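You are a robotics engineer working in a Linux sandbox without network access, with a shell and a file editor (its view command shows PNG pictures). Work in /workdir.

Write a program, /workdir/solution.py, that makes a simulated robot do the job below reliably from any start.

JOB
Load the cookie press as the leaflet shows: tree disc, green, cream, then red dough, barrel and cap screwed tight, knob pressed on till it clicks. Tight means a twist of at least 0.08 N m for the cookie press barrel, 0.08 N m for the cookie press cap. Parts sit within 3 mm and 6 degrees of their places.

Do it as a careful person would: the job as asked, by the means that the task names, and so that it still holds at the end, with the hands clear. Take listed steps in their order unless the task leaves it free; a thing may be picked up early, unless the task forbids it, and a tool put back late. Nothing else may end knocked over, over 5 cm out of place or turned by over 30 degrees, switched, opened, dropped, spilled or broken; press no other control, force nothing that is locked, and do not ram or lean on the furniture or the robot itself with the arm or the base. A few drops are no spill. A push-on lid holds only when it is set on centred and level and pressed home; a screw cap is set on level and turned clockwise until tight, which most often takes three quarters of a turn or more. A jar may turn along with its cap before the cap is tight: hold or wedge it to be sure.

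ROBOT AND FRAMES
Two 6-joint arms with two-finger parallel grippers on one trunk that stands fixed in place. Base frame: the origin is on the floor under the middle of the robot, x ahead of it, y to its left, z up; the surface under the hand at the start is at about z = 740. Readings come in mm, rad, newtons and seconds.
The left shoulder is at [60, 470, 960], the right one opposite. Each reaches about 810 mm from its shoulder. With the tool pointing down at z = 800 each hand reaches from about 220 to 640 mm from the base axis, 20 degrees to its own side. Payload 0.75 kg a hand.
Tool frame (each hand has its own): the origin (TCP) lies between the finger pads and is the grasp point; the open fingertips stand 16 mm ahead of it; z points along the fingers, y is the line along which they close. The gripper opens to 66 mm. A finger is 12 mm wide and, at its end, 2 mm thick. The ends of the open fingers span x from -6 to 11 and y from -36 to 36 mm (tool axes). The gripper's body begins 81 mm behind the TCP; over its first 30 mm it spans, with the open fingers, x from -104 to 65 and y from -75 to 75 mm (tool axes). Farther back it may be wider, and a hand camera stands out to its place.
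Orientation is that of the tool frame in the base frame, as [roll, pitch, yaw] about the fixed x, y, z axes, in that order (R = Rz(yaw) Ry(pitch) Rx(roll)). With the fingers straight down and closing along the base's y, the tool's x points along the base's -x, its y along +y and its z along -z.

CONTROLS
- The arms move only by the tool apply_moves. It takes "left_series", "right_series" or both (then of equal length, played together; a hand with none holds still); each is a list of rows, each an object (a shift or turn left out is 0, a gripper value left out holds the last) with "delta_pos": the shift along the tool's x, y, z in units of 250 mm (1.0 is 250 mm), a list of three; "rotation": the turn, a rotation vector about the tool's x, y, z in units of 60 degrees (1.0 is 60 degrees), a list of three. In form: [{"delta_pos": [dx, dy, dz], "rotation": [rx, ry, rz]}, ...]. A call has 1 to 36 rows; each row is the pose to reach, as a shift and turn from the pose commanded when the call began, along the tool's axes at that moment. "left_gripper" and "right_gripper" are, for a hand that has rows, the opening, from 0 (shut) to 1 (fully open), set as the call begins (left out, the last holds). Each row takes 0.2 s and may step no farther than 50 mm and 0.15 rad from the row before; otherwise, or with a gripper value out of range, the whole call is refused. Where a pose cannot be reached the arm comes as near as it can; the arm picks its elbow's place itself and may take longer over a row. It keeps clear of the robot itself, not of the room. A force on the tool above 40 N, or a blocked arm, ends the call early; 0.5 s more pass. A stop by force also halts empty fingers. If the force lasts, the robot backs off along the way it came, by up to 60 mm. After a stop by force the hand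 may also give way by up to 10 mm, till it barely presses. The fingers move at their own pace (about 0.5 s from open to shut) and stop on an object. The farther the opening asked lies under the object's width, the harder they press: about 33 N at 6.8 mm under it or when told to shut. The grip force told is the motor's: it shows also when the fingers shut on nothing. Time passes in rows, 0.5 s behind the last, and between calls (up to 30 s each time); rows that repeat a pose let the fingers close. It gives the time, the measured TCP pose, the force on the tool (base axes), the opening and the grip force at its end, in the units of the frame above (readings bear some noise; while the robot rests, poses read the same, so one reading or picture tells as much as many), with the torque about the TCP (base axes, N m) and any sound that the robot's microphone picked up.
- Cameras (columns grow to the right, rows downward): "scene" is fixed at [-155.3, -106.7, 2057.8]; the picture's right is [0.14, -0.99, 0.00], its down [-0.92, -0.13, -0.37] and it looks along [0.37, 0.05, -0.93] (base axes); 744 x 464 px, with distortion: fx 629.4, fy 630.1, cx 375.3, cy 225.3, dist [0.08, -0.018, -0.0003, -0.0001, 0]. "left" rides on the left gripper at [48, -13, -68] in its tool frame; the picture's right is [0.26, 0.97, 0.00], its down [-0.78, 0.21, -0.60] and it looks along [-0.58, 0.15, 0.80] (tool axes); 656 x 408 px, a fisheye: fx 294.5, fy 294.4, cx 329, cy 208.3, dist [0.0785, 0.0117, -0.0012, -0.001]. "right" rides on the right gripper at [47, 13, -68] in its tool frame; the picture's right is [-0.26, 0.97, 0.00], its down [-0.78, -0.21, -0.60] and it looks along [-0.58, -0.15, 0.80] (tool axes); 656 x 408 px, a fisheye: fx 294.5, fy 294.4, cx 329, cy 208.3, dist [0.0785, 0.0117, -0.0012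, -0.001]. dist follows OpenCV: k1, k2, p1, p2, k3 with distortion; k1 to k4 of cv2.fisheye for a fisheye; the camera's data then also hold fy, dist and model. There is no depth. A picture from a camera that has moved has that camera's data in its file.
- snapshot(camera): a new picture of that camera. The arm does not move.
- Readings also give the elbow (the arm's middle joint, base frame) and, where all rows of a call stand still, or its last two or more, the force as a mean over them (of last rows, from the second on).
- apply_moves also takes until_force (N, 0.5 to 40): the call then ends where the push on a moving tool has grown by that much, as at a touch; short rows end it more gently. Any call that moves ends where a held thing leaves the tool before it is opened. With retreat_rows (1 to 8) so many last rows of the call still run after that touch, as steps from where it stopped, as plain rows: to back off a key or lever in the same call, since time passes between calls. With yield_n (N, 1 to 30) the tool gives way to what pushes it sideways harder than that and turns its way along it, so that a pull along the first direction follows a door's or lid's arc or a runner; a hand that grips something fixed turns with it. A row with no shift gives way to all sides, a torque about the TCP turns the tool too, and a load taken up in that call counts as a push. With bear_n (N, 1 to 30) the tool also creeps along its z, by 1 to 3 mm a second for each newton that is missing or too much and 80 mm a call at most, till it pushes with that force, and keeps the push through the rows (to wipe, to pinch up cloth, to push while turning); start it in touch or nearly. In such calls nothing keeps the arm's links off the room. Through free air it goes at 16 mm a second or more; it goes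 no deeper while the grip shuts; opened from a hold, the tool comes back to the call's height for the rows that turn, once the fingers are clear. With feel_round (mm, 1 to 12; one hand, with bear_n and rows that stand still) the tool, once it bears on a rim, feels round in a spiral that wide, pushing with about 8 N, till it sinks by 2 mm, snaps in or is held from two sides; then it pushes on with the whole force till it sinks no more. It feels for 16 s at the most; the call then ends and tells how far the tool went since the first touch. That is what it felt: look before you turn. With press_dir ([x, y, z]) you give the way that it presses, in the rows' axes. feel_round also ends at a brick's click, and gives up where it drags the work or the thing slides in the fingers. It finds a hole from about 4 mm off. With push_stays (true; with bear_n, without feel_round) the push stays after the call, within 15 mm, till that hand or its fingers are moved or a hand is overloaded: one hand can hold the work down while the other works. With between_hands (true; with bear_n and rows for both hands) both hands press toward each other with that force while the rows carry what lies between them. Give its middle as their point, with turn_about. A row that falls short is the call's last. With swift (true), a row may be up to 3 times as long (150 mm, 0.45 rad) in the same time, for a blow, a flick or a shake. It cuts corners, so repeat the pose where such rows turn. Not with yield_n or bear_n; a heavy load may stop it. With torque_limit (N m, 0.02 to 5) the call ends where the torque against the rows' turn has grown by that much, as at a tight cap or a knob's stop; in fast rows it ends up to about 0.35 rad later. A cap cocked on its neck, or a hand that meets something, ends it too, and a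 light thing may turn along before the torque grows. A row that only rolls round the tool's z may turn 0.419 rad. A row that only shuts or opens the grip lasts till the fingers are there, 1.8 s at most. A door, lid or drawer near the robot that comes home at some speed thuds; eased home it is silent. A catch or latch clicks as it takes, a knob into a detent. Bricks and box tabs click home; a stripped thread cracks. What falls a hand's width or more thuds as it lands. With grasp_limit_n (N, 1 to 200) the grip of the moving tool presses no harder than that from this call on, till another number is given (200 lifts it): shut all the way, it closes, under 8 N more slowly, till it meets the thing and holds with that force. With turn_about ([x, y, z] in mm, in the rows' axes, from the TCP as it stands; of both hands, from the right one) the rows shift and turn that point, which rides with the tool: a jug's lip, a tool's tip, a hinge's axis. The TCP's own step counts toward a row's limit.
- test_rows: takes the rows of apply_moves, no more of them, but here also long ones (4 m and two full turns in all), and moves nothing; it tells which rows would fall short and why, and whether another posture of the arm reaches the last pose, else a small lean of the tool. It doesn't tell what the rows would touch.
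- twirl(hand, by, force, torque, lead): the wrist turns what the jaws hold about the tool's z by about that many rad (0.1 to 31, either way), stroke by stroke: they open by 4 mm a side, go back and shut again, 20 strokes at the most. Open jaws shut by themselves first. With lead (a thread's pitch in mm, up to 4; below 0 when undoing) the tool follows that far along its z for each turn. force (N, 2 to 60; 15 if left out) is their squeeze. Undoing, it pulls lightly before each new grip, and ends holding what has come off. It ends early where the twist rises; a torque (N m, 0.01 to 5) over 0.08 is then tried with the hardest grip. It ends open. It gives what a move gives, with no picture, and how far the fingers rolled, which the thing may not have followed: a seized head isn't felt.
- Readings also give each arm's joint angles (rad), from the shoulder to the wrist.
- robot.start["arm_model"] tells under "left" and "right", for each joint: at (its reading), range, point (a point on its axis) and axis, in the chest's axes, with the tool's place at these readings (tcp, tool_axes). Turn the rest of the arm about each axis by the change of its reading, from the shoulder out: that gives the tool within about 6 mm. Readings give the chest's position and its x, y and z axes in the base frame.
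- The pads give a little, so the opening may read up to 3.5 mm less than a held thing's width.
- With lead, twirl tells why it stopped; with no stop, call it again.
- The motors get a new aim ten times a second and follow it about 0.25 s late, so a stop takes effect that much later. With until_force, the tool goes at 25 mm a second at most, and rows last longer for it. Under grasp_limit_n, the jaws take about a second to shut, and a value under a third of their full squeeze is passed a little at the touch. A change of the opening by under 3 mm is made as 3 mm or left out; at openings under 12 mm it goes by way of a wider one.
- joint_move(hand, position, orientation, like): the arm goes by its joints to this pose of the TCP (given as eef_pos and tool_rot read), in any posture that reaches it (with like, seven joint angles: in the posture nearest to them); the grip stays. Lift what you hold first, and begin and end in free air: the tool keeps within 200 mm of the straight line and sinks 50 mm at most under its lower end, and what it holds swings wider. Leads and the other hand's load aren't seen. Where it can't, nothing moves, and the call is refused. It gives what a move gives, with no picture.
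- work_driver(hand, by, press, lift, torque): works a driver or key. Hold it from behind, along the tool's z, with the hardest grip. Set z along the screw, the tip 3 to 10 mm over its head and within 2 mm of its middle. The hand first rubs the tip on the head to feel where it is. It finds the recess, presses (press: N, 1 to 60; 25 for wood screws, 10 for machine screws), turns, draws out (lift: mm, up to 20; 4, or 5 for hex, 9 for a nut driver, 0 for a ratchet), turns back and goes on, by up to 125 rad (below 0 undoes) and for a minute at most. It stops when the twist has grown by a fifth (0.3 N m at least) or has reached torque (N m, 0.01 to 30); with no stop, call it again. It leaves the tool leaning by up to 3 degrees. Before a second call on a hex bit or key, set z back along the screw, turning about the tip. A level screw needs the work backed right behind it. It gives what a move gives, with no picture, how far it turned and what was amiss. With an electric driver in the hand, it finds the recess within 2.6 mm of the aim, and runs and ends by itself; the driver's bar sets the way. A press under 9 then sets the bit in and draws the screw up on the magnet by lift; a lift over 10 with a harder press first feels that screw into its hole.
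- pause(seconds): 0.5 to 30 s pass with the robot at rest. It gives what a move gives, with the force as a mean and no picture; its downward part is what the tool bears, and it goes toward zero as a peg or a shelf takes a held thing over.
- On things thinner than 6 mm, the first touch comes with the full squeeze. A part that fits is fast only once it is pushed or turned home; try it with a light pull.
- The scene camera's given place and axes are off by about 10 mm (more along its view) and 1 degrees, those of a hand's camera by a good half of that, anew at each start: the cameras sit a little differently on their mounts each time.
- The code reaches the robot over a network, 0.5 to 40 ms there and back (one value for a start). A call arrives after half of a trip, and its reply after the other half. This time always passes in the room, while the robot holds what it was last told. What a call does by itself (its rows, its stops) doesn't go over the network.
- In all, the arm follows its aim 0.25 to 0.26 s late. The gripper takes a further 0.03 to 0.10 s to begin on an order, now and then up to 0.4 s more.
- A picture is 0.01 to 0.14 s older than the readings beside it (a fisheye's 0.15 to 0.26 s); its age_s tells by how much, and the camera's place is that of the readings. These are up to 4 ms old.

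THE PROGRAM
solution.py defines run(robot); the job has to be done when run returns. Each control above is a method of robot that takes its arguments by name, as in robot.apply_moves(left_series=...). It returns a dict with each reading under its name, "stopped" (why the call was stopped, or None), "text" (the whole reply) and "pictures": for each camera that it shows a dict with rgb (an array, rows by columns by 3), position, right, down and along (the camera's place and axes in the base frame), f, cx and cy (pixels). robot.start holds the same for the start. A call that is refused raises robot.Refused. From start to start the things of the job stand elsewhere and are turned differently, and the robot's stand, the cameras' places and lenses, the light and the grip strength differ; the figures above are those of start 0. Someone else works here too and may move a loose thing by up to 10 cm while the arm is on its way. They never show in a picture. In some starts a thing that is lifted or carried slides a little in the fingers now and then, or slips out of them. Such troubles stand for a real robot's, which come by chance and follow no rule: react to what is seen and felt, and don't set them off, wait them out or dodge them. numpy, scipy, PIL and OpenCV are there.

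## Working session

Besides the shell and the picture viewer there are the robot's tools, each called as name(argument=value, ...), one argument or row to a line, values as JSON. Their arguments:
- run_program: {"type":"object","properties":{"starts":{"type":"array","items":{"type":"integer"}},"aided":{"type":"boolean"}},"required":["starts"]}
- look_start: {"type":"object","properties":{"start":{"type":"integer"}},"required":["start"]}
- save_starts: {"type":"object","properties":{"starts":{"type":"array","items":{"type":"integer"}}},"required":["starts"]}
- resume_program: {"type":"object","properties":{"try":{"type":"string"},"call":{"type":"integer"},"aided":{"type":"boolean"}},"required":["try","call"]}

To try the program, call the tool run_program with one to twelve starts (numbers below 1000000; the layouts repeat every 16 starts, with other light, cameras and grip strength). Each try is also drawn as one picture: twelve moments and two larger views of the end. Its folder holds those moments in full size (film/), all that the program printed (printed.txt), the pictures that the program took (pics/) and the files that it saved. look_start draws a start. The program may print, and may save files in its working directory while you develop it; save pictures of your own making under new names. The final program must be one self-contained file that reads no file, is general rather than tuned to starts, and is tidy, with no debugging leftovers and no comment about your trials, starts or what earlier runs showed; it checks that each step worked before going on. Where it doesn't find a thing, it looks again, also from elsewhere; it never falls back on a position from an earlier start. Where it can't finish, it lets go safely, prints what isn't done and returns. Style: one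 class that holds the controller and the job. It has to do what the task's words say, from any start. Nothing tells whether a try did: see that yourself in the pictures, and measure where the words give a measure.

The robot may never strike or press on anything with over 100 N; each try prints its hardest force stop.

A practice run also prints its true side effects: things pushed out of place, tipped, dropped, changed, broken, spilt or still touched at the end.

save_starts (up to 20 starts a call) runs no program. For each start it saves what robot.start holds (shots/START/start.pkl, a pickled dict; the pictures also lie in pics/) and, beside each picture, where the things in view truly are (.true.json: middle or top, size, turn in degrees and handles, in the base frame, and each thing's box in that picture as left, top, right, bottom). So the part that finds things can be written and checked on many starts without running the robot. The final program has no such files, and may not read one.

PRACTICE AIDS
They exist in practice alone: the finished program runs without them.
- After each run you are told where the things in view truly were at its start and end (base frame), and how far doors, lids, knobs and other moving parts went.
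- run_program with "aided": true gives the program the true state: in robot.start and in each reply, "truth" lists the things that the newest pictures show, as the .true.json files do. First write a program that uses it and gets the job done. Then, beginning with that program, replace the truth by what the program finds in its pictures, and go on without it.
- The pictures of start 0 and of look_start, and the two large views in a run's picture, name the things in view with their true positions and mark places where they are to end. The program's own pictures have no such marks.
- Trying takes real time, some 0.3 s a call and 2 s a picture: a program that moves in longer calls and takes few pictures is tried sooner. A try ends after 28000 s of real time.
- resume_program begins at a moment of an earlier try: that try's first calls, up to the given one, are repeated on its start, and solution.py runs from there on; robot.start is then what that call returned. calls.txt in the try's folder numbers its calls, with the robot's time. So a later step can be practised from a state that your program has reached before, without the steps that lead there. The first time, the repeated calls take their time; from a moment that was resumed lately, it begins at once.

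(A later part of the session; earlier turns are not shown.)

```bash
cd /workdir; cat src/40_find.py src/50_plan.py src/55_const.py
```

```text
# ---------------------------------------------------------------- finding parts

# Each part's shape and its tint: log red/green, log blue/green and log green against the board's blue.
PARTS = {"disc": ("disc", (-0.61, -0.27, 4.87)), "flower": ("disc", (0.67, 0.04, 4.3)),
         "star": ("disc", (0.0, -0.7, 5.1)), "green": ("dough", (-0.32, -0.31, 4.89)),
         "red": ("dough", (0.49, 0.09, 4.51)), "foot": ("foot", (0.15, -0.15, 4.25)),
         "cap": ("cap", (0.24, -0.24, 4.47)), "knob": ("knob", (-0.07, 0.1, 4.1)),
         "plunger": ("plunger", (-0.09, 0.08, 5.17)), "cream": ("dough", (-0.11, -0.02, 5.2)),
         "barrel": ("barrel", (-0.15, 0.14, 4.82))}
# The hue, as the first two entries of a tint, of what may be seen down the barrel.
HUES = {"disc": (-0.4, -0.2), "green": (-0.27, -0.28), "cream": (0.0, -0.14), "red": (0.52, 0.05)}
OVER_WOOD = np.array([0.08, -0.12, -0.05])  # how the clear barrel's tint changes off the board
BOARD_RGB = np.array([80.0, 115.0, 160.0])
PEDESTAL = 10.0
# Angles between a part's axis and the vertical at which it can rest, the likeliest first.
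RESTS = {"foot": (0, np.pi, 1.84), "disc": (0,), "barrel": (np.pi / 2, 0, np.pi), "dough": (0, np.pi / 2),
         "plunger": (0, 1.726), "cap": (0, np.pi, np.pi / 2), "knob": (0, np.pi, 1.27), "press": (0, 1.655)}
ASLANT = 0.5  # the angle of a short part that has tipped over the board's edge


def on_board(board, point, margin=0.0):
    local = (point[..., :2] - board[:2]) @ turn(2, board[2])[:2, :2]
    return (abs(local) < BOARD_HALF - margin).all(-1)


def depth_below(shape, axis):
    """How far a shape with this axis reaches below its middle."""
    r, z = shape.skin.T
    return (r * norm(axis[:2]) - (z - shape.height / 2) * axis[2]).max()


def resting(shape, spot, floor, tilt=0.0, azimuth=0.0):
    """A body that rests on a floor at that height, with its middle over the spot."""
    axis = heading(azimuth) * np.sin(tilt) + UP * np.cos(tilt)
    return make_body(shape, np.r_[spot[:2], floor + depth_below(shape, axis)] - axis * shape.height / 2, axis)


def come_to_rest(body):
    """The resting pose on the board that is nearest to a body's pose."""
    tilt = min(RESTS[body.shape.kind] + (np.pi,) * (body.shape.kind == "dough"), key=lambda t: abs(np.cos(t) - body.axis[2]))
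    return resting(body.shape, middle(body), BOARD_Z, tilt, np.arctan2(body.axis[1], body.axis[0]))


def find_balance(views, board):
    """Gains that give the board its known colour in one camera, where there is no glare on it."""
    patches = lattice(turn(2, board[2]), (150, 380, 0), 15) + np.r_[board[:2], BOARD_Z]
    colours = np.vstack([sample(v.image, project(v, patches))[sample(v.free, project(v, patches)) > 0] for v in views])
    return BOARD_RGB / np.median(colours[blueness(colours) > np.percentile(blueness(colours), 60)], 0)


def tints(views, points):
    """The tint of each point: its median over the views that see it."""
    seen = []
    for view in views:
        pixels = project(view, points)
        seen.append(np.where(sample(view.free, pixels)[..., None] > 0, sample(view.image, pixels) * view.arm.balance, np.inf))
    ranked = np.sort(seen, 0)
    count = np.isfinite(ranked).sum(0, keepdims=True)
    rgb = np.log(np.take_along_axis(ranked, count // 2, 0)[0].clip(0, 1e4) + 15)
    return np.stack([rgb[..., 0] - rgb[..., 1], rgb[..., 2] - rgb[..., 1], rgb[..., 1]], -1)


def likeness(tint, name):
    spread = (0.075, 0.08, 0.17) if name in ("barrel", "cream", "plunger") else (0.13, 0.11, 0.3)
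    return np.exp(-0.5 * norm((tint - PARTS[name][1]) / spread) ** 2)


def share_of(hue, view, points, margin):
    """The share of the points that show a hue in a view."""
    seen = sample(view.free, project(view, points)) > 0
    return (seen & (norm(tints([view], points)[:, :2] - HUES[hue]) < margin)).mean()


def is_missing(body, view):
    """Whether the view shows bare board where the body should hide it."""
    red, blue, green = tints([view], ring(body, 2, 0.7 * body.shape.radius)).T
    return ((blue > 0.12) & (blue - red > 0.33) & (green > 4.35)).mean() > 0.75


def tint_map(views, board):
    """Tints over the board and the table round it, at the height of the parts."""
    grid = np.stack(np.meshgrid(np.arange(-240, 208, 3.0), np.arange(-520, 520, 3.0), 767.0, indexing="ij"), -1)[:, :, 0]
    grid = grid @ turn(2, board[2]).T + np.r_[board[:2], 0]
    return grid, tints(views, grid)


def likely_spots(name, grid, tint, taken):
    """Up to five spots that have the part's tint, away from the bodies that are known."""
    score = likeness(tint, name)
    for body in taken:
        for height in np.linspace(0, body.shape.height, 7):
            score[norm(grid[..., :2] - on_axis(body, height)[:2]) < body.shape.radius + 3] = 0
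    size = 6.0 if name in ("foot", "barrel") else 3.0
    score, spots = cv2.GaussianBlur(score, (0, 0), size) - cv2.GaussianBlur(score, (0, 0), 3 * size), []
    least = max(0.25 * score.max(), 0.03)
    while len(spots) < 5 and score.max() > least:
        spots.append(grid[np.unravel_index(score.argmax(), score.shape)])
        score[norm(grid - spots[-1]) < 45] = 0
    return spots


def level_axes(body):
    """Axes whose z is up and whose x lies under the body's own axis."""
    return turn(2, np.arctan2(body.axis[1], body.axis[0]))


def settle_fit(body, views, others, reaches=(5, 3, 2, 2)):
    """Fits a body that rests on something; one that stands on an end is held upright."""
    tilt = 0.002 if abs(body.axis[2]) > 0.999 else 0.1
    return fit_body(body, views, (10, 10, 0.7 + 10 * tilt, 0.002 if tilt < 0.1 else 0.2, tilt, 0.2), level_axes(body),
                    others, reaches)


def sure_match(shape):
    """The share of its outline that a part shows when it is well found; the clear barrel shows less."""
    return 0.36 if shape.kind in ("barrel", "press") else 0.5


def nearest_views(views, spot):
    return sorted(views, key=lambda view: norm(view.eye - spot) + 1000 * (sample(view.free, project(view, spot)) == 0))[:6]


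def rest_at(shape, spot, views, board, others):
    """The resting pose near a spot that best explains the pictures."""
    kind, best, reach = shape.kind, None, 28 if shape.radius > 30 else 14
    views = nearest_views(views, spot)
    floors = [BOARD_Z + PEDESTAL, BOARD_Z, TABLE_Z] if kind == "disc" else [BOARD_Z, TABLE_Z]
    if on_board(board, spot, 30):
        floors.pop()
    for tilt in RESTS[kind] + (() if on_board(board, spot, 30) or shape.height > 40 else (ASLANT,)):
        whole = np.pi if tilt == np.pi / 2 and kind in ("barrel", "dough") else 2 * np.pi
        found = []
        for azimuth in np.arange(0, whole, 9.0 / shape.height + 0.07) if np.sin(tilt) > 0.01 else [0.0]:
            body = resting(shape, spot, floors[0], tilt, azimuth)
            shifts = lattice(level_axes(body), (reach + 0.35 * shape.height * np.sin(tilt), reach, 0), 2.0)
            shifts = np.vstack([shifts + UP * (floor - floors[0]) for floor in floors])
            found.append(search_body(body, views, shifts))
        for body in sorted(found, key=lambda b: -b.support)[:2]:
            body = settle_fit(body, views, others)
            if tilt == ASLANT and on_board(board, middle(body), 5):
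                continue
            if best is None or body.match > best.match + (0.02 if tilt == RESTS[kind][0] else 0.07):
                best = body
        if best.match > sure_match(shape) + (0 if on_board(board, middle(best), 5) else 0.2):
            break
    return best


def find_part(name, old, views, board, chart, others):
    """The best body for a part among the spots of its tint, or None.

    One that was seen before is also sought where it was, and on the table round the board, up to the leaflet.
    """
    shape, best = old.shape if old else SHAPES[PARTS[name][0]], None
    grid, tint = chart
    spots = likely_spots(name, grid[:-9], tint[:-9], others)
    if old:
        beside = np.where(on_board(board, grid)[..., None], 0, tint - OVER_WOOD * (name == "barrel"))
        spots += [middle(old)] + likely_spots(name, grid, beside, others)[:3]
    for spot in spots:
        body = rest_at(shape, spot, views, board, others)
        if best is None or body.match > best.match + 0.05:
            best = body
        if best.match > sure_match(shape) + (0.12 if shape.height < 40 else 0):
            break
    return best if best is not None and best.match > max(0.65 * sure_match(shape), 0.32) else None


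def find_again(old, views, others):
    """A part in the pose that it had, close to its last place, or None. The clear barrel is sought farther."""
    reach = 110 if old.doubt and old.shape.kind == "barrel" else 14
    views = nearest_views(views, middle(old))
    body = settle_fit(search_body(old, views, lattice(np.eye(3), (reach, reach, 0), 2.0)), views, others)
    return body if body.match > sure_match(old.shape) else None


# ---------------------------------------------------------------- planning

# The hand as boxes in tool axes: x range, z range, how far each reaches beyond a pad, and whether it spans both sides.
HAND_BOXES = np.array([(-3, 10, 5, 16, 5, 0), (-11, 15, -15, 5, 13, 0), (-20, 21, -40, -15, 24, 0), (-45, 28, -75, -40, 32, 1),
                       (-108, 69, -111, -76, 46, 2), (-119, 60, -220, -100, 46, 2), (36, 78, -97, -57, 0, 2)], float)
# The hand as the spheres that the robot keeps from itself: x, y, z, radius, and the share of the opening that adds to y.
HAND_BALLS = np.array([(3, -3.5, 3, 21, 0.5), (0, 2.5, -40, 35, 0.5), (-98, 10, -105, 19, 0), (0, 62, -93, 30, 0),
                       (54, 0, -79, 15, 0), (-5, 0, -178, 48, 0)])
# Grasps: the height on the part's axis, the tool's lean from that axis, and where that point lies in the tool's x and z.
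# The first grasp of each kind is the one with which the part is fitted to the press.
LEANS = np.radians(np.arange(-170, 181, 10))
GRASPS = {
    "foot": [(20, lean, 3, 9) for lean in LEANS],
    "disc": [(1.5, 0, 3.5, 15.5)] + [(1.5, lean, 4, 16.5) for lean in LEANS[15:20]],
    "barrel": [(121, 0, 1, 0)] + [(62.5 + 30 * np.cos(lean), lean, 3, z) for lean in LEANS for z in (10, 3)],
    "dough": [(22, 0, 2, 10)] + [(14, lean, 3, 8) for lean in LEANS],
    "plunger": [(88, 0, 2, 4)] + [(45, lean, 3, 8) for lean in LEANS],
    "cap": [(10, 0, 1, 10)] + [(10, lean, 4, 11) for lean in LEANS],
    "knob": [(21, 0, 2, 8)] + [(21, lean, 3, 8) for lean in LEANS],
    "press": [(112, lean, 3, 3) for lean in LEANS],
}
# The width at which each kind is held, the squeeze, and the opening with which the hand comes and goes.
GRIPS = {"foot": (54.8, 20, 66), "disc": (45.6, 10, 66), "barrel": (45.4, 200, 66), "dough": (36.8, 5, 62),
         "plunger": (11.4, 200, 44), "cap": (54.0, 200, 66), "knob": (39.4, 200, 64), "press": (45.4, 200, 66)}


def balls_of(bodies):
    """Spheres (x, y, z, radius) that cover the bodies."""
    return np.array([[*on_axis(body, z), r + body.doubt] for body in bodies for z, r in body.shape.balls]).reshape(-1, 4)


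def from_trunk(points):
    """Distance of points from the robot's own platform and from the columns of its shoulders."""
    x, y, z = np.moveaxis(points, -1, 0)
    return np.minimum(np.hypot(np.maximum(x - 172, 0), np.maximum(z - 830, 0)), np.hypot(x - 50, abs(y) - 470) - 85)


def headroom(board, points):
    """Distance of points from the board, the table, the leaflet behind them and the robot."""
    x, z = points[..., 0], points[..., 2]
    leaflet = np.maximum(0.81 * (board[0] + board[3] - x) + 0.58 * (z - TABLE_Z), z - 1015)
    return np.minimum(z - np.where(on_board(board, points, -4), BOARD_Z, TABLE_Z), np.minimum(from_trunk(points) - 3, leaflet))


def clearance(p, axes, width, balls, board):
    """Least distance of the hand from the spheres and from the room, for each of many poses."""
    x0, x1, z0, z1, beyond, solid = HAND_BOXES.T
    y0, y1 = np.where(solid > 0, 0, width / 2), np.where(solid > 1, 33, width / 2) + beyond
    corners = [(x, y + width / 2, z) for hull in FINGER_HULLS for x, y, z in hull]
    corners += [(x, y1[i], z) for i in (4, 5, 6) for x in (x0[i], x1[i]) for z in (z0[i], z1[i])]
    corners = np.unique(np.vstack([corners, np.array(corners) * [1, -1, 1]]), axis=0)
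    gap = headroom(board, p[:, None] + corners @ np.swapaxes(axes, 1, 2)).min(1)
    for side in (-1, 1):
        centres = (HAND_BALLS[:, :3] + np.outer(HAND_BALLS[:, 4], [0, width, 0])) * [1, side, 1]
        gap = np.minimum(gap, (from_trunk(p[:, None] + centres @ np.swapaxes(axes, 1, 2)) - HAND_BALLS[:, 3]).min(1) - 6)
    x, y, z = np.moveaxis((balls[:, :3] - p[:, None]) @ axes, -1, 0)
    for box in zip(x0, x1, y0, y1, z0, z1):
        outside = sum((v - v.clip(box[2 * i], box[2 * i + 1])) ** 2 for i, v in enumerate((x, abs(y), z)))
        gap = np.minimum(gap, (np.sqrt(outside) - balls[:, 3]).min(1, initial=np.inf) - 3)
    return gap


def posture_cost(arm, p, axes, spare=0.0):
    """Zero for easy postures, rising near the joints' limits, infinite beyond them."""
    q = inverse(arm.hand, p - arm.model[9:12], axes) - arm.model[:6]
    low = np.maximum(JOINT_LOW, [-9, -9, 0.55, -9, 0.15, -9])
    room = np.nan_to_num(np.minimum(q - low, JOINT_HIGH - q).min(-1), nan=-1) - spare
    return np.where(room > 0, np.maximum(0.3 - room, 0), np.inf)


def pose_cost(arm, p, axes, width, balls, board, spare=0.0):
    """How awkward each tool pose is: for the joints, also when raised, by its tilt, for earlier stops and for lack of room."""
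    p, axes = np.broadcast_arrays(p[..., None], axes)
    p, cost = p[..., 0], np.where(axes[..., 2, 2] < -0.15, 0.3 * (1 + axes[..., 2, 2]) + abs(axes[..., 2, 1]), np.inf)
    for lift in (0, 55):
        able = np.isfinite(cost)
        cost[able] += posture_cost(arm, p[able] + UP * lift, axes[able], spare)
    able = np.isfinite(cost)
    cost[able] += np.where(np.isfinite(posture_cost(arm, p[able] - axes[able][..., 2] * 52, axes[able])), 0, np.inf)
    for spot, stopped in arm.stops:
        cost += 0.6 * ((norm(p - spot) < 50) & ((axes * stopped).sum((-1, -2)) > 2.75))
    able = np.isfinite(cost)
    gap = clearance(p[able], axes[able], width, balls, board) - 20 * spare
    cost[able] += np.where(gap > 0, np.maximum(6 - gap, 0) * 0.04, np.inf)
    return cost


def grasp_poses(body, grasps, turns):
    """Tool poses for each grasp and each turn about the body's axis; at turn 0 the fingers close level."""
    height, lean, x, z = np.array(grasps, float).T
    own = level_axes(body) @ turn(1, np.arccos(np.clip(body.axis[2], -1, 1)))
    axes = own @ turn(2, np.array(turns)) @ turn(1, np.pi - lean)[:, None]
    pads = axes[..., 0] * x[:, None, None] + axes[..., 2] * z[:, None, None]
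    return on_axis(body, height[:, None, None]) - pads, axes


def grasped(shape, grasp):
    """The body, in tool axes, as a grasp is meant to hold it."""
    height, lean, x, z = GRASPS[shape.kind][grasp]
    axis = np.array([-np.sin(lean), 0, -np.cos(lean)])
    return make_body(shape, np.array([x, 0, z]) - axis * height, axis)


def tool_for(held, target, axes):
    """The tool pose nearest to axes that puts a body, given in tool axes, on its target pose."""
    pivot = np.cross(axes @ held.axis, target.axis)
    axes = rot(unit(pivot) * np.arctan2(norm(pivot), axes @ held.axis @ target.axis)) @ axes
    return target.base - axes @ held.base, axes


def turns_for(body, fine):
    """The turns about a body's axis from which it is worth trying to take it."""
    if abs(body.axis[2]) > 0.99:
        return np.arange(0, 2 * np.pi, np.pi / (18 if fine else 8))
    near = np.arange(-0.5, 0.51, 0.1) if fine else np.zeros(1)
    return np.r_[near, near + np.pi]


def free_spots(board, pitch):
    return lattice(turn(2, board[2]), (120, 350, 0), pitch) + np.r_[board[:2], 0]


def elbow_room(body, spots, balls):
    """The gap between the spheres and a body that is shifted to each of the spots."""
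    own = balls_of([body])
    centres = own[:, :3] + spots[:, None]
    return (norm(centres[:, :, None] - balls[:, :3]) - own[:, 3, None] - balls[:, 3]).min((1, 2), initial=np.inf)


def place_costs(arms, body, spots, balls, board):
    """For a body resting on each spot: the cost of each arm's and grasp's best turn, and that turn."""
    grasps, turns = GRASPS[body.shape.kind], turns_for(body, False)
    p, axes = grasp_poses(body, grasps, turns)
    cost = np.stack([pose_cost(arm, p + spots[:, None, None], axes, GRIPS[body.shape.kind][2], balls, board, 0.06)
                     for arm in arms], 1)
    gap = elbow_room(body, spots, balls)
    crowding = np.where(gap > 15, np.maximum(70 - gap, 0) * 0.004, np.inf)
    return cost.min(-1) + crowding[:, None, None], turns[cost.argmin(-1)]


def plan_hop(arms, bodies, balls, board, fitter=None, spot_cost=None, held=None):
    """The next pick and place on the cheapest way to a goal, over any number of regrasps by either arm.

    The goal is the fitting grasp of the arm fitter, or else to stand upright where spot_cost is low. Bodies are
    the poses in which the part may be thought to lie; held is (arm, grasp) when it is in a hand already.
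    """
    shape, spots = bodies[0].shape, free_spots(board, 30.0)
    grasps, (width, _, opening) = GRASPS[shape.kind], GRIPS[shape.kind]
    poses = [grasp_poses(body, grasps, turns_for(body, True)) for body in bodies]
    # As a last resort the hand comes with a narrow opening, and nearer to the leaflet than is sure to be free.
    ways = [(opening, 0, 0.0)] + [(min(width + 11, opening), 14 * i, 1.5 + i) for i in range(5)]
    if held is None:
        picks = np.array([[[pose_cost(arm, *pose, gape, balls, board + [0, 0, 0, nearer]) + toll for pose in poses]
                           for arm in arms] for gape, nearer, toll in ways])
    else:
        picks = np.full((1, 2, 1, len(grasps), 1), np.inf)
        picks[0, arms.index(held[0]), 0, held[1]] = 0
    ending = np.full((2, len(grasps)), np.inf)
    if fitter is not None:
        ending[arms.index(fitter), 0] = 0
    rests, costs, turns, remaining, best = [], [], [], ending, None
    for tilt in (None, *sorted(RESTS[shape.kind], key=np.sin)):
        if tilt is not None:
            for azimuth in np.arange(0, 6.28, np.pi / 4) if np.sin(tilt) > 0.01 else [0.0]:
                body = resting(shape, np.zeros(2), BOARD_Z, tilt, azimuth)
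                some = spots[::4] if tilt else spots
                cost, angle = place_costs(arms, body, some, balls, board)
                rests += [(body, spot) for spot in some]
                costs, turns = costs + list(cost), turns + list(angle)
            table, goal = np.array(costs), np.full(len(rests), np.inf)
            if spot_cost is not None:
                goal[:len(spots)] = spot_cost(spots)
            for _ in range(5):
                onward = table + np.minimum(goal, 1 + (table + remaining).min((1, 2)))[:, None, None]
                remaining = np.minimum(ending, onward.min(0))
        total = picks.min(0) + remaining[:, None, :, None]
        if total.min() < (0.8 if tilt is None else np.inf):
            best = np.unravel_index(total.argmin(), total.shape)
            break
    if best is None:
        return None
    a, b, g, t = best
    hop = Record(arm=arms[a], body=bodies[b], grasp=g, axes=poses[b][1][g, t], place=None,
                 opening=ways[picks[:, a, b, g, t].argmin()][0])
    if np.isinf(ending[a, g]):
        n = onward[:, a, g].argmin()
        hop.place = placed(*rests[n], np.eye(3))
        hop.place_axes = grasp_poses(hop.place, grasps[g:g + 1], [turns[n][a, g]])[1][0, 0]
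    return hop


def station_cost(arm, spots, low, high):
    """How awkward it is for an arm to work straight down over each spot, between two heights of the TCP."""
    azimuth = np.array([bearing(arm.hand, spot) for spot in spots])
    cost = sum(posture_cost(arm, spots * [1, 1, 0] + UP * z, pointing(azimuth), 0.2) for z in (low, high))
    return np.where(spots[:, 0] > 285, cost, np.inf)
# Survey views: the spot aimed at, from the board's middle (ahead, to the arm's own side); the tool's
# azimuth, tilt and roll; the camera's distance.
SURVEY = [(-60, 320, 0, 0, 0, 330), (100, 300, 0, 0.1, 0, 330), (0, 250, 0, 0, 1.5, 310), (-110, 170, 0.3, 0.15, 2.7, 330),
          (110, 130, 0.2, 0.2, 0, 330), (-60, 50, 0.3, 0, 0, 320), (60, 60, 1.0, 0.45, 0.9, 380), (-20, 180, 0.5, 0, -1.6, 310),
          (60, 200, -0.4, 0.4, 0, 430)]

# Height of each part's underside over the foot's, when it is fitted, and of the barrel's mouth.
SEATS = {"foot": 0, "disc": 11, "barrel": 14, "green": 14, "cream": 42, "red": 70, "plunger": 98, "cap": 127, "knob": 185.5}
MOUTH = 139.0
DOUGHS = ("green", "cream", "red")
TIGHT = 0.16  # N m, twice what is asked
SHOULDER_ONLY = np.eye(6)[1]
# Where a part is tried after it has landed on a rim, in the tool's x and y.
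DITHER = [(0, 0), (0, 0), (1, 0), (-1, 0), (0, 1), (0, -1), (1.8, 0.8), (-1.8, -0.8), (1.8, -0.8), (-1.8, 0.8)]
```

```bash
cd /workdir; cat src/60_motion.py src/70_handle.py
```

```text
# ---------------------------------------------------------------- the job


class Trouble(Exception):
    """A step did not go as planned; it is begun again after a new look."""


class Lost(Trouble):
    """A part on the board is not where it was thought to be."""

    def __init__(self, name):
        super().__init__("the %s is not where it was" % name)
        self.name = name


class Blocked(Trouble):
    """Neither hand can get at a part where it lies."""

    def __init__(self, name):
        super().__init__("there is no way to take the %s" % name)
        self.name = name


class CookiePressLoader:
    """Drives both arms by their hand cameras and loads the press step by step."""

    def __init__(self, robot):
        self.robot, self.reply = robot, robot.start
        self.left, self.right = self.arms = [self.make_arm(hand) for hand in SIDE]
        self.board = None
        self.parts, self.pedestals, self.fitted, self.press_views = {}, [], [], []
        self.heard, self.cleared, self.ends_known = "", False, False

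    def make_arm(self, hand):
        start, q = self.robot.start, read_joints(hand, self.robot.start)
        picture, (p, axes) = start["pictures"][hand], forward(hand, q)[:2]
        camera = Rotation.from_matrix(np.c_[picture["right"], picture["down"], picture["along"]]).as_matrix()
        return Record(hand=hand, q=q, goal=q, aim=None, way=np.zeros(6), trim=np.zeros(6), push=0.0, held=None, stops=[],
                      width=start[hand + "_width"], balance=np.ones(3), model=np.zeros(len(MODEL_SPREAD)),
                      mount=(axes.T @ (picture["position"] - p), axes.T @ camera))

    # ------------------------------------------------------------ motion

    def note(self, reply):
        self.reply = reply
        self.heard += "".join(line for line in reply["text"].splitlines() if line.startswith("heard"))
        for arm in self.arms:
            arm.q, arm.width = read_joints(arm.hand, reply), reply[arm.hand + "_width"]

    def anchor(self, arm):
        """Commands the arm to where it stands, so that later rows start from a known pose."""
        arm.goal, arm.way, arm.push = arm.q, np.zeros(6), 0.0
        arm.aim = arm.goal - trail(arm, arm.goal)
        p, axes = forward(arm.hand, arm.aim)[:2]
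        try:
            self.note(self.robot.joint_move(hand=arm.hand, position=p.tolist(), like=np.insert(arm.aim, 2, 0).tolist(),
                                            orientation=Rotation.from_matrix(axes).as_euler("xyz").tolist()))
        except self.robot.Refused:
            arm.aim = arm.q

    def play(self, arm, goals, **options):
        """Leads the joints through goals, aiming off for droop and friction. None relaxes them where they are."""
        aims = [arm.aim]
        for goal in goals:
            if goal is None:
                arm.way = np.zeros(6)
            else:
                arm.way, arm.goal = np.clip(arm.way + (goal - arm.goal) / 0.002, -1, 1), goal
            last, aim = aims[-1], arm.goal - trail(arm, arm.goal)
            p, axes = forward(arm.hand, np.array([last, aim]))[:2]
            count = int(max(norm(p[1] - p[0]) / 42, max(norm(unrot(axes[0].T @ axes[1])), abs(aim - last).max()) / 0.13)) + 1
            aims += [last + (aim - last) * (i + 1) / count for i in range(count)]
        for first in range(0, len(aims) - 1, 36):
            p, axes = forward(arm.hand, np.array(aims[first:first + 37]))[:2]
            rows = [{"delta_pos": (axes[0].T @ (p[i] - p[0]) / 250).tolist(),
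                     "rotation": (unrot(axes[0].T @ axes[i]) / np.radians(60)).tolist()} for i in range(1, len(p))]
            self.note(self.robot.apply_moves(**{arm.hand + "_series": rows}, **options))
            if self.reply["stopped"] or "hand out of reach" in self.reply["text"]:
                reason = self.reply["stopped"] or "a move fell short"
                for each in self.arms:
                    self.anchor(each)
                if "left the tool" not in reason:
                    arm.stops.append(tool_pose(arm))
                    raise Trouble(reason)
                if arm.held:
                    arm.held.dropped = True
                    raise Trouble("the %s has slipped from the hand" % arm.held.name)
                nearest = np.argmin([np.inf if goal is None else abs(goal - arm.q).max() for goal in goals])
                return self.play(arm, goals[nearest:], **options)
        arm.aim = aims[-1]

    def line(self, arm, p, axes=None, step=25.0, start=None):
        """Joint goals that take the tool straight to a pose."""
        p0, axes0 = tool_pose(arm, arm.goal if start is None else start)
        spin = np.zeros(3) if axes is None else unrot(axes0.T @ axes)
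        count = int(max(norm(p - p0) / step, norm(spin) / 0.1)) + 1
        t = np.arange(1, count + 1)[:, None] / count
        goals = solve(arm, p0 + (p - p0) * t, axes0 @ rot(spin * t))
        if np.isnan(goals).any():
            raise Trouble("a pose is out of reach")
        return list(goals)

    def swing(self, arm, goal, start=None):
        """Joint goals that turn all joints evenly to a posture."""
        start = arm.goal if start is None else start
        p, axes = forward(arm.hand, np.linspace(start, goal, 9))[:2]
        angle = norm(unrot(np.swapaxes(axes[:-1], 1, 2) @ axes[1:])).max()
        return list(np.linspace(start, goal, int(8 * max(norm(np.diff(p, axis=0)).max() / 30, angle / 0.11)) + 2)[1:])

    def grip(self, arm, width, force=200):
        self.play(arm, [None])
        self.play(arm, [None], **{arm.hand + "_gripper": min(width / 66, 1.0)}, grasp_limit_n=force)

    def snap(self, arm):
        return make_view(arm, self.robot.snapshot(camera=arm.hand)["pictures"][arm.hand])

    def ease(self, arm, p, axes, back=UP * 14, learn=0.5):
        """Comes to rest at a pose from a little way back, each joint beyond its friction."""
        goal = solve(arm, p, axes)
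        lead = solve(arm, p + back, axes) - goal
        if np.isnan(lead).any():
            raise Trouble("a pose is out of reach")
        lead = np.where(lead < -0.002, -1, 1) * np.maximum(abs(lead), [0.006, 0.01, 0.01, 0.012, 0.012, 0.012])
        ramp = [goal + lead * t for t in (1, 0.7, 0.45, 0.25, 0.1, 0, 0, 0)]
        self.play(arm, self.line(arm, *tool_pose(arm, ramp[0]))[:-1] + ramp + [None])
        arm.trim = np.clip(arm.trim + learn * (arm.q - goal), -0.015, 0.015)

    def yield_to_work(self, arm):
        """Takes all strain off an arm that touches something, leaving it where it is."""
        arm.goal, arm.push = arm.q, 0.0
        self.play(arm, [None, None])

    def raised(self, arm, q, level):
        """The posture with the tool lifted to a level, drawn in toward the shoulder as far as it must be."""
        p, axes = tool_pose(arm, q)
        inward = -heading(bearing(arm.hand, p)) * np.arange(0, 200, 15.0)[:, None]
        options = solve(arm, p + UP * max(level - p[2], 0) + inward, np.tile(axes, (len(inward), 1, 1)))
        able = (options[:, 2] > min(q[2], 0.6) - 0.01) & (abs(options - q).max(1) < 1.2)
        return options[able.argmax()] if able.any() else q

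    def room_along(self, arm, postures, balls):
        """The least gap that the hand and what it holds keep from everything on a path."""
        p, axes = tool_pose(arm, np.array(postures))
        gap = clearance(p, axes, arm.width if arm.held else 66, balls, self.board).min()
        for *centre, size in balls_of([arm.held.body] if arm.held else []):
            points = p + axes @ centre
            gap = min(gap, headroom(self.board, points).min() - size, (norm(points[:, None] - balls[:, :3]) - balls[:, 3]).min() - size)
        return gap

    def travel(self, arm, goal, opening=None, rest=2):
        """Goes to a posture by the lowest way that is clear: up, across and down."""
        if np.isnan(goal).any():
            raise Trouble("a pose is out of reach")
        for other in self.arms:
            if other is not arm and not other.held and abs(other.goal - self.park_pose(other)).max() > 0.1:
                self.follow_route(other, self.park_pose(other), 66, 0)
        self.follow_route(arm, goal, opening, rest)

    def follow_route(self, arm, goal, opening, rest):
        balls, routes = balls_of([*self.parts.values(), *self.pedestals]), []
        for level in (0, 830, 860, 890, 920, 950, 985, 1020, 1060, 1100):
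            up, down = self.raised(arm, arm.goal, level), self.raised(arm, goal, level)
            crossing = self.swing(arm, down, up)
            routes.append((self.room_along(arm, crossing, balls), self.swing(arm, up) + crossing + self.swing(arm, goal, down)))
            if routes[-1][0] > 18:
                break
        options = {} if opening is None or arm.held else {arm.hand + "_gripper": opening / 66}
        self.play(arm, max(routes, key=lambda route: route[0])[1] + [goal] * rest, **options)

    def back_off(self, arm, distance):
        p, axes = tool_pose(arm, arm.goal)
        self.play(arm, self.line(arm, p - axes[:, 2] * distance, step=15))

    def lift(self, arm, height, step=12.0):
        self.play(arm, self.line(arm, tool_pose(arm, arm.goal)[0] + UP * height, step=step))

    # ------------------------------------------------------------ picking and placing

    def holds(self, arm):
        """Whether the fingers stand as wide as the part that they should hold."""
        kind = arm.held.body.shape.kind
        return not arm.held.dropped and -(7.5 if kind == "dough" else 4.5) < arm.width - GRIPS[kind][0] < 2.5

    def check_grip(self, arm):
        if not self.holds(arm):
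            raise Trouble("the %s is not in the hand" % arm.held.name)

    def gauge(self, arm, views):
        """Measures how the held part sits between the fingers, in which it may have slid or swung."""
        self.check_grip(arm)
        views, pads, found = [in_tool_axes(view) for view in views], np.array([3.0, 0, 8]), []
        for angle in np.arange(-4, 5) * (0.06 if arm.held.body.shape.height > 60 else 0.1):
            swung = placed(arm.held.body, pads - turn(1, angle) @ pads, turn(1, angle))
            body = search_body(swung, views, lattice(np.eye(3), (6, 0, 9), 0.6))
            found.append((body.support - 0.12 * abs(angle), body))
        body = max(found, key=lambda pair: pair[0])[1]
        arm.held.body = fit_body(body, views, (3, 0.3, 3, 0.006, 0.06, 0.003), reaches=(5, 4, 3, 2))

    def pick(self, name, hop):
        """Looks at a part twice on the way in, takes it and lifts it."""
        arm, axes, self.parts[name] = hop.arm, hop.axes, hop.body
        meant = grasped(hop.body.shape, hop.grasp)
        p, axes = tool_for(meant, hop.body, axes)
        far = [q for q in (solve(arm, p - axes[:, 2] * back, axes) for back in (95, 80, 65, 50)) if q[2] > 0.5]
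        self.travel(arm, far[0] if far else np.full(6, np.nan), hop.opening)
        p, axes = tool_for(meant, self.refit(name, [self.watch(arm)]), axes)
        self.ease(arm, p - axes[:, 2] * 36, axes)
        self.close_on(arm, name, self.refit(name, [self.watch(arm)], 4.0), hop.grasp, axes)
        del self.parts[name]
        self.lift(arm, 30)

    def close_on(self, arm, name, body, grasp, axes):
        p, axes = tool_for(grasped(body.shape, grasp), body, axes)
        self.ease(arm, p - UP * 2.5 * (name == "disc"), axes, unit(UP - axes[:, 2]) * 14, learn=0)
        self.grip(arm, 0, GRIPS[body.shape.kind][1])
        self.play(arm, [None] * 2)
        body = seen_from(body, *tool_pose(arm))
        body.axis, body.base[1] = unit(body.axis * [1, 0, 1]), 0
        arm.held = Record(name=name, body=body, grasp=grasp, dropped=False)
        self.check_grip(arm)

    def let_go(self, arm):
        """Opens the fingers and notes where the part was left."""
        held, arm.held = arm.held, None
        if held.name not in self.fitted:
            self.parts[held.name] = come_to_rest(placed(held.body, *tool_pose(arm)))
        self.grip(arm, GRIPS[held.body.shape.kind][2])

    def put(self, arm, hop):
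        """Sets the held part down on the board."""
        p, axes = tool_for(arm.held.body, hop.place, hop.place_axes)
        self.travel(arm, solve(arm, p + UP * 35, axes), rest=0)
        self.ease(arm, p + UP * 20, axes)
        self.gauge(arm, [self.watch(arm)])
        p, axes = tool_for(arm.held.body, hop.place, axes)
        self.ease(arm, p - UP * 1.5, axes, learn=0)
        self.yield_to_work(arm)
        self.let_go(arm)
        self.back_off(arm, 50)

    def plan(self, name, either_end=False, **goal):
        holder = next((arm for arm in self.arms if arm.held and arm.held.name == name), None)
        body = placed(holder.held.body, *tool_pose(holder)) if holder else self.parts[name]
        bodies = [body, flipped(body)] if either_end and not holder else [body]
        balls = balls_of(self.others(name) + self.pedestals * (name != "disc"))
        if name == "foot" and not holder:
            balls = np.vstack([balls, balls_of([body])[body.shape.balls[:, 0] > MOUTH]])
        hop = plan_hop(self.arms, bodies, balls, self.board, held=(holder, holder.held.grasp) if holder else None, **goal)
        if hop is None:
            raise Blocked(name)
        return hop

    def fetch(self, name, arm, either_end=False):
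        """Gets a part into an arm's fitting grasp, setting it down on the way as often as needed."""
        for _ in range(6):
            hop = self.plan(name, either_end, fitter=arm)
            if not hop.arm.held:
                self.pick(name, hop)
            if hop.place is None:
                return
            self.put(hop.arm, hop)
        raise Trouble("the %s can't be brought to hand" % name)

    def shift(self, name, spot_cost):
        """Stands a part upright on a spot of low cost, unless it stands well already."""
        for _ in range(6):
            body = self.parts.get(name)
            if body and body.axis[2] > 0.99 and on_board(self.board, body.base, 30) and \
                    np.isfinite(spot_cost(body.base + lattice(np.eye(3), (8, 8, 0), 8.0))).any():
                return
            hop = self.plan(name, PARTS[name][0] == "dough", spot_cost=spot_cost)
            if not hop.arm.held:
                self.pick(name, hop)
            self.put(hop.arm, hop)
            self.press_views = [] if name == "foot" else self.press_views
        raise Trouble("the %s can't be brought to its place" % name)

    def make_room(self, name):
        """Moves the nearest of the job's other parts farther from one that can't be taken."""
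        spot = middle(self.parts[name])
        gaps = {other: elbow_room(body, np.zeros((1, 3)), balls_of([self.parts[name]]))[0] - 0.3 * body.shape.height
                for other, body in self.parts.items() if other in SEATS and other != name}
        other = min(gaps, key=gaps.get)
        least = norm((middle(self.parts[other]) - spot)[:2]) + 35

        def spot_cost(spots):
            away = norm((spots - spot)[:, :2])
            if other != "foot":
                cost = np.min([station_cost(arm, spots, 770, 860) for arm in self.arms], 0)
            else:
                cost = self.station_for_loading(spots) if "barrel" in self.fitted else self.station_for_barrel(spots)
            return cost + np.where(away > least, np.maximum(200 - away, 0) * 0.005, np.inf)

        self.shift(other, spot_cost)
```

```bash
cd /workdir; cat src/75_fit.py; cat dev.py; cat devwrap.py
```

```text
    # ------------------------------------------------------------ work on the press

    @property
    def press(self):
        return self.parts["foot"]

    def set_fitted(self, names):
        """Notes which parts belong to the press."""
        self.fitted = names
        layers = [(PARTS[name][0], SEATS[name]) for name in ["foot"] + names]
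        rigid = [layer for layer in layers if layer[0] in ("foot", "barrel", "cap")]
        self.press.shape = make_shape("press" if "barrel" in names else "foot", rigid, [x for x in layers if x not in rigid])
        for name in names:
            self.parts.pop(name, None)

    def work_axes(self, arm, height):
        """Tool axes for work straight over the press, rolled away from tall neighbours if need be."""
        rolls = np.array([0, 0.5, -0.5, 1, -1, 1.5, -1.5])
        axes = pointing(np.full(len(rolls), bearing(arm.hand, self.press.base)), 0.0, rolls)
        cost = pose_cost(arm, self.press.base + UP * height, axes, 66, balls_of(self.others("foot")), self.board)
        return axes[(cost + 0.05 * abs(rolls)).argmin()]

    def inspect(self, arm):
        """Measures the press with the empty hand from three places above it."""
        axes, views = self.work_axes(arm, self.press.shape.height), []
        for x, y, z in ((-26, -13 * SIDE[arm.hand], 52), (-8, 22, 42), (-8, -22, 42)):
            p = on_axis(self.press, self.press.shape.height) + axes @ [x, y, -z]
            if views:
                self.play(arm, self.line(arm, p, axes) + [solve(arm, p, axes)] * 3)
            else:
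                self.travel(arm, solve(arm, p, axes), 66)
            views.append(self.watch(arm))
        self.press_views = views
        if not any(self.in_mouth(name) for name in DOUGHS):
            self.parts["foot"] = make_body(self.press.shape, np.r_[self.press.base[:2], BOARD_Z])
            self.refit("foot", views, 14.0)

    def inspect_side(self, arm):
        """Measures the press from the side, where the knob doesn't hide it."""
        axes, boss = pointing(bearing(arm.hand, self.press.base), np.pi / 2), SEATS["cap"] + SHAPES["cap"].height
        self.travel(arm, solve(arm, on_axis(self.press, boss + 18) - axes[:, 2] * 110, axes), 66, 0)
        self.ease(arm, on_axis(self.press, boss - 15) - axes[:, 2] * 85, axes)
        self.press_views = [self.snap(arm)]
        seen = search_body(self.press, self.press_views, lattice(axes, (7, 7, 6), 1.0))
        seen = fit_body(seen, self.press_views, (3, 3, 2, 0.01, 0.01, 0.01), axes)
        if seen.match < 0.7 * sure_match(seen.shape):
            raise Lost("foot")
        self.parts["foot"] = seen

    def examine(self, name):
        """Inspects the press as suits a part's step."""
        if name == "knob":
            self.inspect_side(self.left)
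        else:
            self.inspect(self.left if name in ("disc", "barrel") else self.right)

    def at_seat(self, name):
        """Fits a part at its seat in the press, from the views of the last inspection."""
        kind, seat = PARTS[name][0], on_axis(self.press, SEATS[name])
        below = make_shape("foot", [("foot", 0)], [(PARTS[part][0], SEATS[part]) for part in self.fitted if part != name])
        screens, lean = [make_body(below, self.press.base, self.press.axis)], 0.2 if kind == "disc" else 0.02
        body = search_body(make_body(SHAPES[kind], seat), self.press_views, lattice(np.eye(3), (1.5, 1.5, 8), 0.75), screens)
        return fit_body(body, self.press_views, (1, 1, 2, lean, lean, lean), others=screens, reaches=(4, 3, 2))

    def seated(self, name):
        """Whether the last inspection shows a part at its seat: a dough by its colour, the others by their edges."""
        if PARTS[name][0] == "dough":
            top = ring(self.press, SEATS[name] + SHAPES["dough"].height, 3.5)
            return share_of(name, self.press_views[0], top, 0.2) > 0.6 and not self.in_mouth(name)
        body = self.at_seat(name)
        rise = middle(body)[2] - on_axis(self.press, SEATS[name] + body.shape.height / 2)[2]
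        if name == "disc" and (rise > 5 or not self.in_mouth(name)):
            return False
        return body.match > 0.37 and abs(rise) < 10 and body.axis[2] > 0.99

    def in_mouth(self, name):
        """Whether a dough's colour fills the barrel's mouth, or the disc's shows in the foot."""
        if name == "disc":
            return share_of(name, self.press_views[0], ring(self.press, 20, 17), 0.25) > 0.3
        mouth = ring(self.press, MOUTH + 3, 15)
        return name in HUES and all(share_of(name, view, mouth, 0.14) > 0.85 for view in self.press_views[1:])

    def tamp(self, arm, level):
        """Lowers the fingertips on a wedged part, twice crosswise, pushing it lightly down to a level."""
        for roll in (0.0, 1.5):
            axes = self.work_axes(arm, level) @ turn(2, roll)
            p = on_axis(self.press, level) - axes @ [4, 0, 16]
            self.travel(arm, solve(arm, p + UP * 40, axes), 22)
            for height in range(24, -1, -4):
                self.play(arm, self.line(arm, p + UP * height) + [solve(arm, p + UP * height, axes)])
                if tool_pose(arm)[0][2] > p[2] + height + 5:
                    break
            self.lift(arm, 40)

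    def present(self, arm, mouth):
        """Brings the held part over a mouth on the press, gauges it and sees that the press has stayed. Returns the tool's axes."""
        kept, shape = self.press, arm.held.body.shape
        target = make_body(shape, mouth)
        p, axes = tool_for(arm.held.body, target, self.work_axes(arm, mouth[2] - kept.base[2]))
        self.travel(arm, solve(arm, p + axes @ [-14, 14, -35], axes))
        views = [self.watch(arm)]
        self.ease(arm, p + axes @ [-16, -8, -30], axes, UP * 5)
        views.append(self.snap(arm))
        self.gauge(arm, views)
        slide = norm(middle(arm.held.body) - middle(grasped(shape, 0)))
        if slide > 10 or abs(arm.held.body.axis[0]) > (0.07 if shape.kind in ("barrel", "cap") else 0.25):
            raise Trouble("the %s has slid in the fingers" % arm.held.name)
        if norm((self.refit("foot", views[-1:], 10.0).base - kept.base)[:2]) > 5:
            raise Lost("foot")
        self.parts["foot"] = kept
        return tool_for(arm.held.body, target, axes)[1]

    def height_of(self, arm, tip=0.0):
        return on_axis(placed(arm.held.body, *tool_pose(arm)), tip)[2]

    def aim(self, arm, mouth, axes, tip=0.0, gap=4.0):
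        """Stops the held part's point at height tip a gap above the mouth, so that the shoulder alone lowers it in."""
        point, reach = on_axis(arm.held.body, tip), radius(arm.hand, mouth)
        goal = solve(arm, mouth - axes @ point, axes) - SHOULDER_ONLY * gap / reach
        for i in range(20):
            self.ease(arm, *tool_pose(arm, goal), learn=max(0.6 - 0.1 * i, 0.25))
            p, now = tool_pose(arm, arm.q + SHOULDER_ONLY * (self.height_of(arm, tip) - mouth[2]) / reach)
            if norm((p + now @ point - mouth)[:2]) < 0.3 + 0.005 * i ** 2:
                return
        raise Trouble("the arm doesn't come to rest over the press")

    def sink(self, arm, level, tip=0.0):
        """Lowers the held part's point to a level with the shoulder alone; returns how far it stays above."""
        drop = SHOULDER_ONLY * (self.height_of(arm, tip) - level) / radius(arm.hand, tool_pose(arm)[0])
        self.play(arm, [arm.goal + drop * t for t in (0.25, 0.5, 0.75, 1, 1)])
        return self.height_of(arm, tip) - level

    def enter(self, arm, mouth, axes, tip=0.0):
        """Lowers the held part 6 mm into a mouth, trying a little to each side where it lands on the rim."""
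        for x, y in DITHER:
            self.aim(arm, mouth + axes @ [x, y, 0], axes, tip)
            short = self.sink(arm, mouth[2] - 6, tip)
            if short < 3.5 or (short < 5 and self.sink(arm, self.height_of(arm, tip) - 3.5, tip) < 1.7):
                return
            self.sink(arm, mouth[2] + 12, tip)
            self.check_grip(arm)
        raise Trouble("the %s doesn't go in" % arm.held.name)

    def bear(self, arm, force):
        """Pushes down with about that force from where the arm stands."""
        if not arm.push:
            arm.goal = arm.q
        arm.push, arm.way = force, np.array([0, 1.0, 1, 0, 0, 0])
        self.play(arm, [arm.goal] * 3)

    def screw_down(self, arm):
        """Turns the held part clockwise, stroke by stroke, till the wrist lags for good; returns whether it did."""
        roll, lags = np.eye(6)[5] * SIDE[arm.hand], []
        for stroke in range(5):
            if stroke:
                self.grip(arm, 66)
                self.play(arm, self.swing(arm, arm.goal - roll * (2.6 + arm.goal @ roll)))
                self.grip(arm, 0)
                self.check_grip(arm)
            self.bear(arm, 12)
            tight = False
            while arm.goal @ roll < 2.3 and not tight:
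                self.play(arm, self.swing(arm, arm.goal + roll * min(0.87, 2.6 - arm.goal @ roll)))
                lags.append((arm.goal - arm.q) @ roll)
                tight = len(lags) > 6 and min(lags[-3:]) * STIFFNESS[5] > TIGHT
            self.yield_to_work(arm)
            if tight:
                break
        return tight

    def foot_follows(self, arm):
        """Lifts the barrel a little and looks whether the foot comes along; if so, both are set down again."""
        start = tool_pose(arm)[0]
        self.lift(arm, 28, 4)
        self.play(arm, [arm.goal] * 2)
        self.check_grip(arm)
        rise, end = tool_pose(arm)[0][2] - start[2], placed(arm.held.body, *tool_pose(arm)).base
        foot, views = make_body(SHAPES["foot"], np.r_[end[:2], BOARD_Z]), [self.snap(arm)]
        stays, comes = (settle_fit(search_body(foot, views, lattice(np.eye(3), (22, 22, 4), 1.3) + UP * z), views, [])
                        for z in (0, rise - 2))
        if stays.match > comes.match:
            self.press.base[:2] = stays.base[:2]
            return False
        self.lift(arm, -30, 4)
        self.play(arm, [arm.goal] * 2)
        self.yield_to_work(arm)
        return True

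    def take_hold(self, arm, name):
        """Grasps a part that sits loosely on the press, unless the hand has it already."""
        if arm.held:
            return
        self.confirm(arm, name)
        body, axes = self.at_seat(name), self.work_axes(arm, SEATS[name] + GRASPS[name][0][0])
        p, axes = tool_for(grasped(body.shape, 0), body, axes)
        self.travel(arm, solve(arm, p + UP * 36, axes), GRIPS[name][2])
        if name == "knob":
            views = [self.snap(arm)]
            body = settle_fit(search_body(body, views, lattice(np.eye(3), (8, 8, 0), 0.7)), views, [])
        self.close_on(arm, name, body, 0, axes)

    def withdraw(self, arm):
        """Lets go of a fitted part and takes the hand up. Fingertips that can't open in the barrel are drawn out first."""
        _, squeeze, opening = GRIPS[arm.held.body.shape.kind]
        if arm.held.name in ("barrel", "cap"):
            self.press.base[:2] = middle(placed(arm.held.body, *tool_pose(arm)))[:2]
        self.let_go(arm)
        for _ in range(4):
            if arm.width < opening - 12:
                self.grip(arm, 0, squeeze)
                self.lift(arm, 5, 2)
                self.grip(arm, opening)
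        self.lift(arm, max(on_axis(self.press, self.press.shape.height)[2] + 40 - tool_pose(arm)[0][2], 25), 20)

    def confirm(self, arm, name):
        """Looks whether a part is at its seat, and helps one along that has stuck on the way."""
        for _ in range(3):
            self.examine(name)
            if self.seated(name):
                return
            if not self.in_mouth(name):
                break
            self.tamp(arm, SEATS[name] + 3 if name == "disc" else MOUTH)
        self.set_fitted([part for part in self.fitted if part != name])
        raise Trouble("the %s is not at its seat" % name)

import sys,copy,time,traceback,pickle; sys.path.insert(0,'/workdir')
import press; from press import *; from rec import *
np.set_printoptions(precision=1,suppress=True,linewidth=220)
NAMES={'foot':'press foot','disc':'tree disc','barrel':'barrel','green':'green dough','cream':'cream dough','red':'red dough','plunger':'plunger','cap':'press cap','knob':'knob','flower':'flower','star':'star disc'}
def short(k):
    for n,v in NAMES.items():
        if v in k: return n
def bs(b): return '%s t%.1f%s'%(b.base,np.degrees(np.arccos(np.clip(b.axis[2],-1,1))),' m%.2f'%b.match if hasattr(b,'match') else '')
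def hs(b): return '%s lean%.1f'%(b.base,np.degrees(np.arctan2(-b.axis[0],-b.axis[2])))
def fmt(x):
    if isinstance(x,Record):
        if hasattr(x,'hand'): return x.hand
        if hasattr(x,'place'): return 'hop(%s g%d%s -> %s)'%(x.arm.hand,x.grasp,' lean%.0f'%np.degrees(GRASPS[x.body.shape.kind][x.grasp][1]),bs(x.place) if x.place else None)
        if hasattr(x,'shape'): return bs(x)
        return 'v%d'%getattr(x,'n',-1)
    if isinstance(x,(list,tuple)): return '['+','.join(fmt(v) for v in x[:4])+']'
    if isinstance(x,np.ndarray): return str(x) if x.size==3 else '.'
    if isinstance(x,float): return '%.2f'%x
    return 'fn' if callable(x) else str(x)
class Dev(CookiePressLoader):
    depth=0
    def __init__(s,robot,log='log.txt'):
        s.f=open(log,'w'); s.n=0; s.seen={}; s.views=[]; s.fits=[]; s.t0=time.time(); super().__init__(robot)
    def say(s,*a): print('%4d %6.1f'%(getattr(s.robot,'i',None) if isinstance(s.robot,Replay) else len(s.robot.calls),s.reply['time_s']),'  '*s.depth,*a,file=s.f,flush=True)
    def note(s,r):
        super().note(r)
        if r['stopped']: s.say('STOPPED',r['stopped'])
        if 'heard' in r['text']: s.say('HEARD',r['text'][r['text'].find('heard'):])
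    def snap(s,arm):
        v=super().snap(arm); v.n=len(s.views); v.call=(s.robot.i if isinstance(s.robot,Replay) else len(s.robot.calls))-1
        r=s.robot.calls[v.call][2]; T={short(t['name']):t for t in r.get('truth') or [] if short(t['name'])}
        s.views.append(dict(call=v.call,hand=arm.hand,q=v.q,width=v.width,truth=T))
        held=[a.held.name for a in s.arms if a.held]
        for n,t in T.items():
            c=np.array(t['centre']); o=s.seen.get(n)
            if n not in held and o is not None and (norm(c-o[0])>2.5 or abs(t['tilt']-o[1])>2): s.say('   TRUTH',n,o[0],'->',c,'tilt',t['tilt'],'(v%d)'%v.n)
            s.seen[n]=(c,t['tilt'])
        for a in s.arms:
            if a.held and a.held.name in T and s.board is not None and a is arm:
                t=T[a.held.name]; p,R=tool_pose(a); s.say('   truth in hand',R.T@(s.tomodel(t['centre'])-p),'tilt',t['tilt'],'w',a.width)
        return v
    def tomodel(s,p):
        if not hasattr(s,'tb'): s.tb=[t for k,t in s.robot.truth.items() if 'board' in k][0]
        return turn(2,s.board[2]-np.radians(s.tb['yaw']+90))@(np.array(p,float)-np.r_[s.tb['centre'][:2],0])+np.r_[s.board[:2],0]
    def save(s): pickle.dump(dict(views=s.views,fits=s.fits,arms=s.arms,board=s.board),open('dev.pkl','wb'))
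def wrap(name,post=None,enter=False):
    f=getattr(CookiePressLoader,name,None)
    if f is None: return
    def g(s,*a,**k):
        args=' '.join(fmt(x) for x in a)
        if enter: s.say('>',name,args)
        s.depth+=enter
        try: r=f(s,*a,**k)
        except Exception as e: s.depth-=enter; s.say('!',name,args,repr(e)[:120] if isinstance(e,Trouble) else traceback.format_exc()); raise
        s.depth-=enter; s.last=r
        if not enter or r is not None or post: s.say('=',name,'' if enter else args,'' if r is None else '-> '+fmt(r),post(s,*a) if post else '')
        return r
    setattr(Dev,name,g)
for n in 'fit_disc fit_barrel move_press fit_dough fit_plunger fit_cap fit_knob pick put inspect present enter screw_down clamp_rod unclamp_rod look_for recover look_round take_hold tamp foot_follows free_hands stand_down make_room'.split(): wrap(n,enter=True)
for n in 'refit plan sink locate seated in_mouth'.split(): wrap(n)
wrap('survey',lambda s:' '.join('\n      %s %s'%(n,bs(b)) for n,b in s.parts.items())+' real %.0f'%(time.time()-s.t0),True)
wrap('at_seat',lambda s,n:'rise %.1f'%(s.last.base[2]-s.press.base[2]-SEATS[n]))
wrap('gauge',lambda s,a,v:hs(a.held.body)+' mid %s m%.2f'%(middle(a.held.body),a.held.body.match))
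wrap('grip',lambda s,a,*x:'w %.1f z %.1f'%(a.width,tool_pose(a)[0][2]))
wrap('bear',lambda s,a,*x:'z %.1f F %s'%(s.height_of(a),s.reply[a.hand+'_wrist_force']))
_ease=CookiePressLoader.ease
def ease(s,arm,p,axes,*a,**k):
    _ease(s,arm,p,axes,*a,**k); s.say('   ease',tool_pose(arm)[0]-p)
Dev.ease=ease
_play=CookiePressLoader.play
def play(s,arm,goals,**k):
    _play(s,arm,goals,**k)
    if arm.push and arm.held and len(goals)>3: s.say('   twist lag %.0f z %.1f w %.1f'%((arm.goal-arm.q)[5]*1000*SIDE[arm.hand],s.height_of(arm),arm.width))
Dev.play=play
def drive(robot):
    r=Recorder(robot); m=Dev(r); fb=press.fit_body
    def fit(body,views,spread,axes=np.eye(3),others=(),reaches=(5,3,2,2)):
        b=fb(body,views,spread,axes,others,reaches)
        if m.parts or m.pedestals: 
            if m.pedestals: m.fits.append(dict(who=sys._getframe(1).f_code.co_name+'/'+sys._getframe(2).f_code.co_name,body=copy.copy(body),views=[v.n for v in views],spread=spread,axes=axes,others=[copy.copy(o) for o in others],reaches=reaches,result=make_body(b.shape,b.base,b.axis),match=b.match))
        return b
    press.fit_body=fit
    try: m.run(); print(m.reply['time_s'],'real %.0f'%(time.time()-m.t0)); m.say('DONE')
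    except Exception as e: m.say(traceback.format_exc()); print('EXC',repr(e)[:200],m.fitted)
    finally: r.save(); m.save()
import sys; sys.path.insert(0,'/workdir')
import dev
def run(robot): dev.drive(robot)
```

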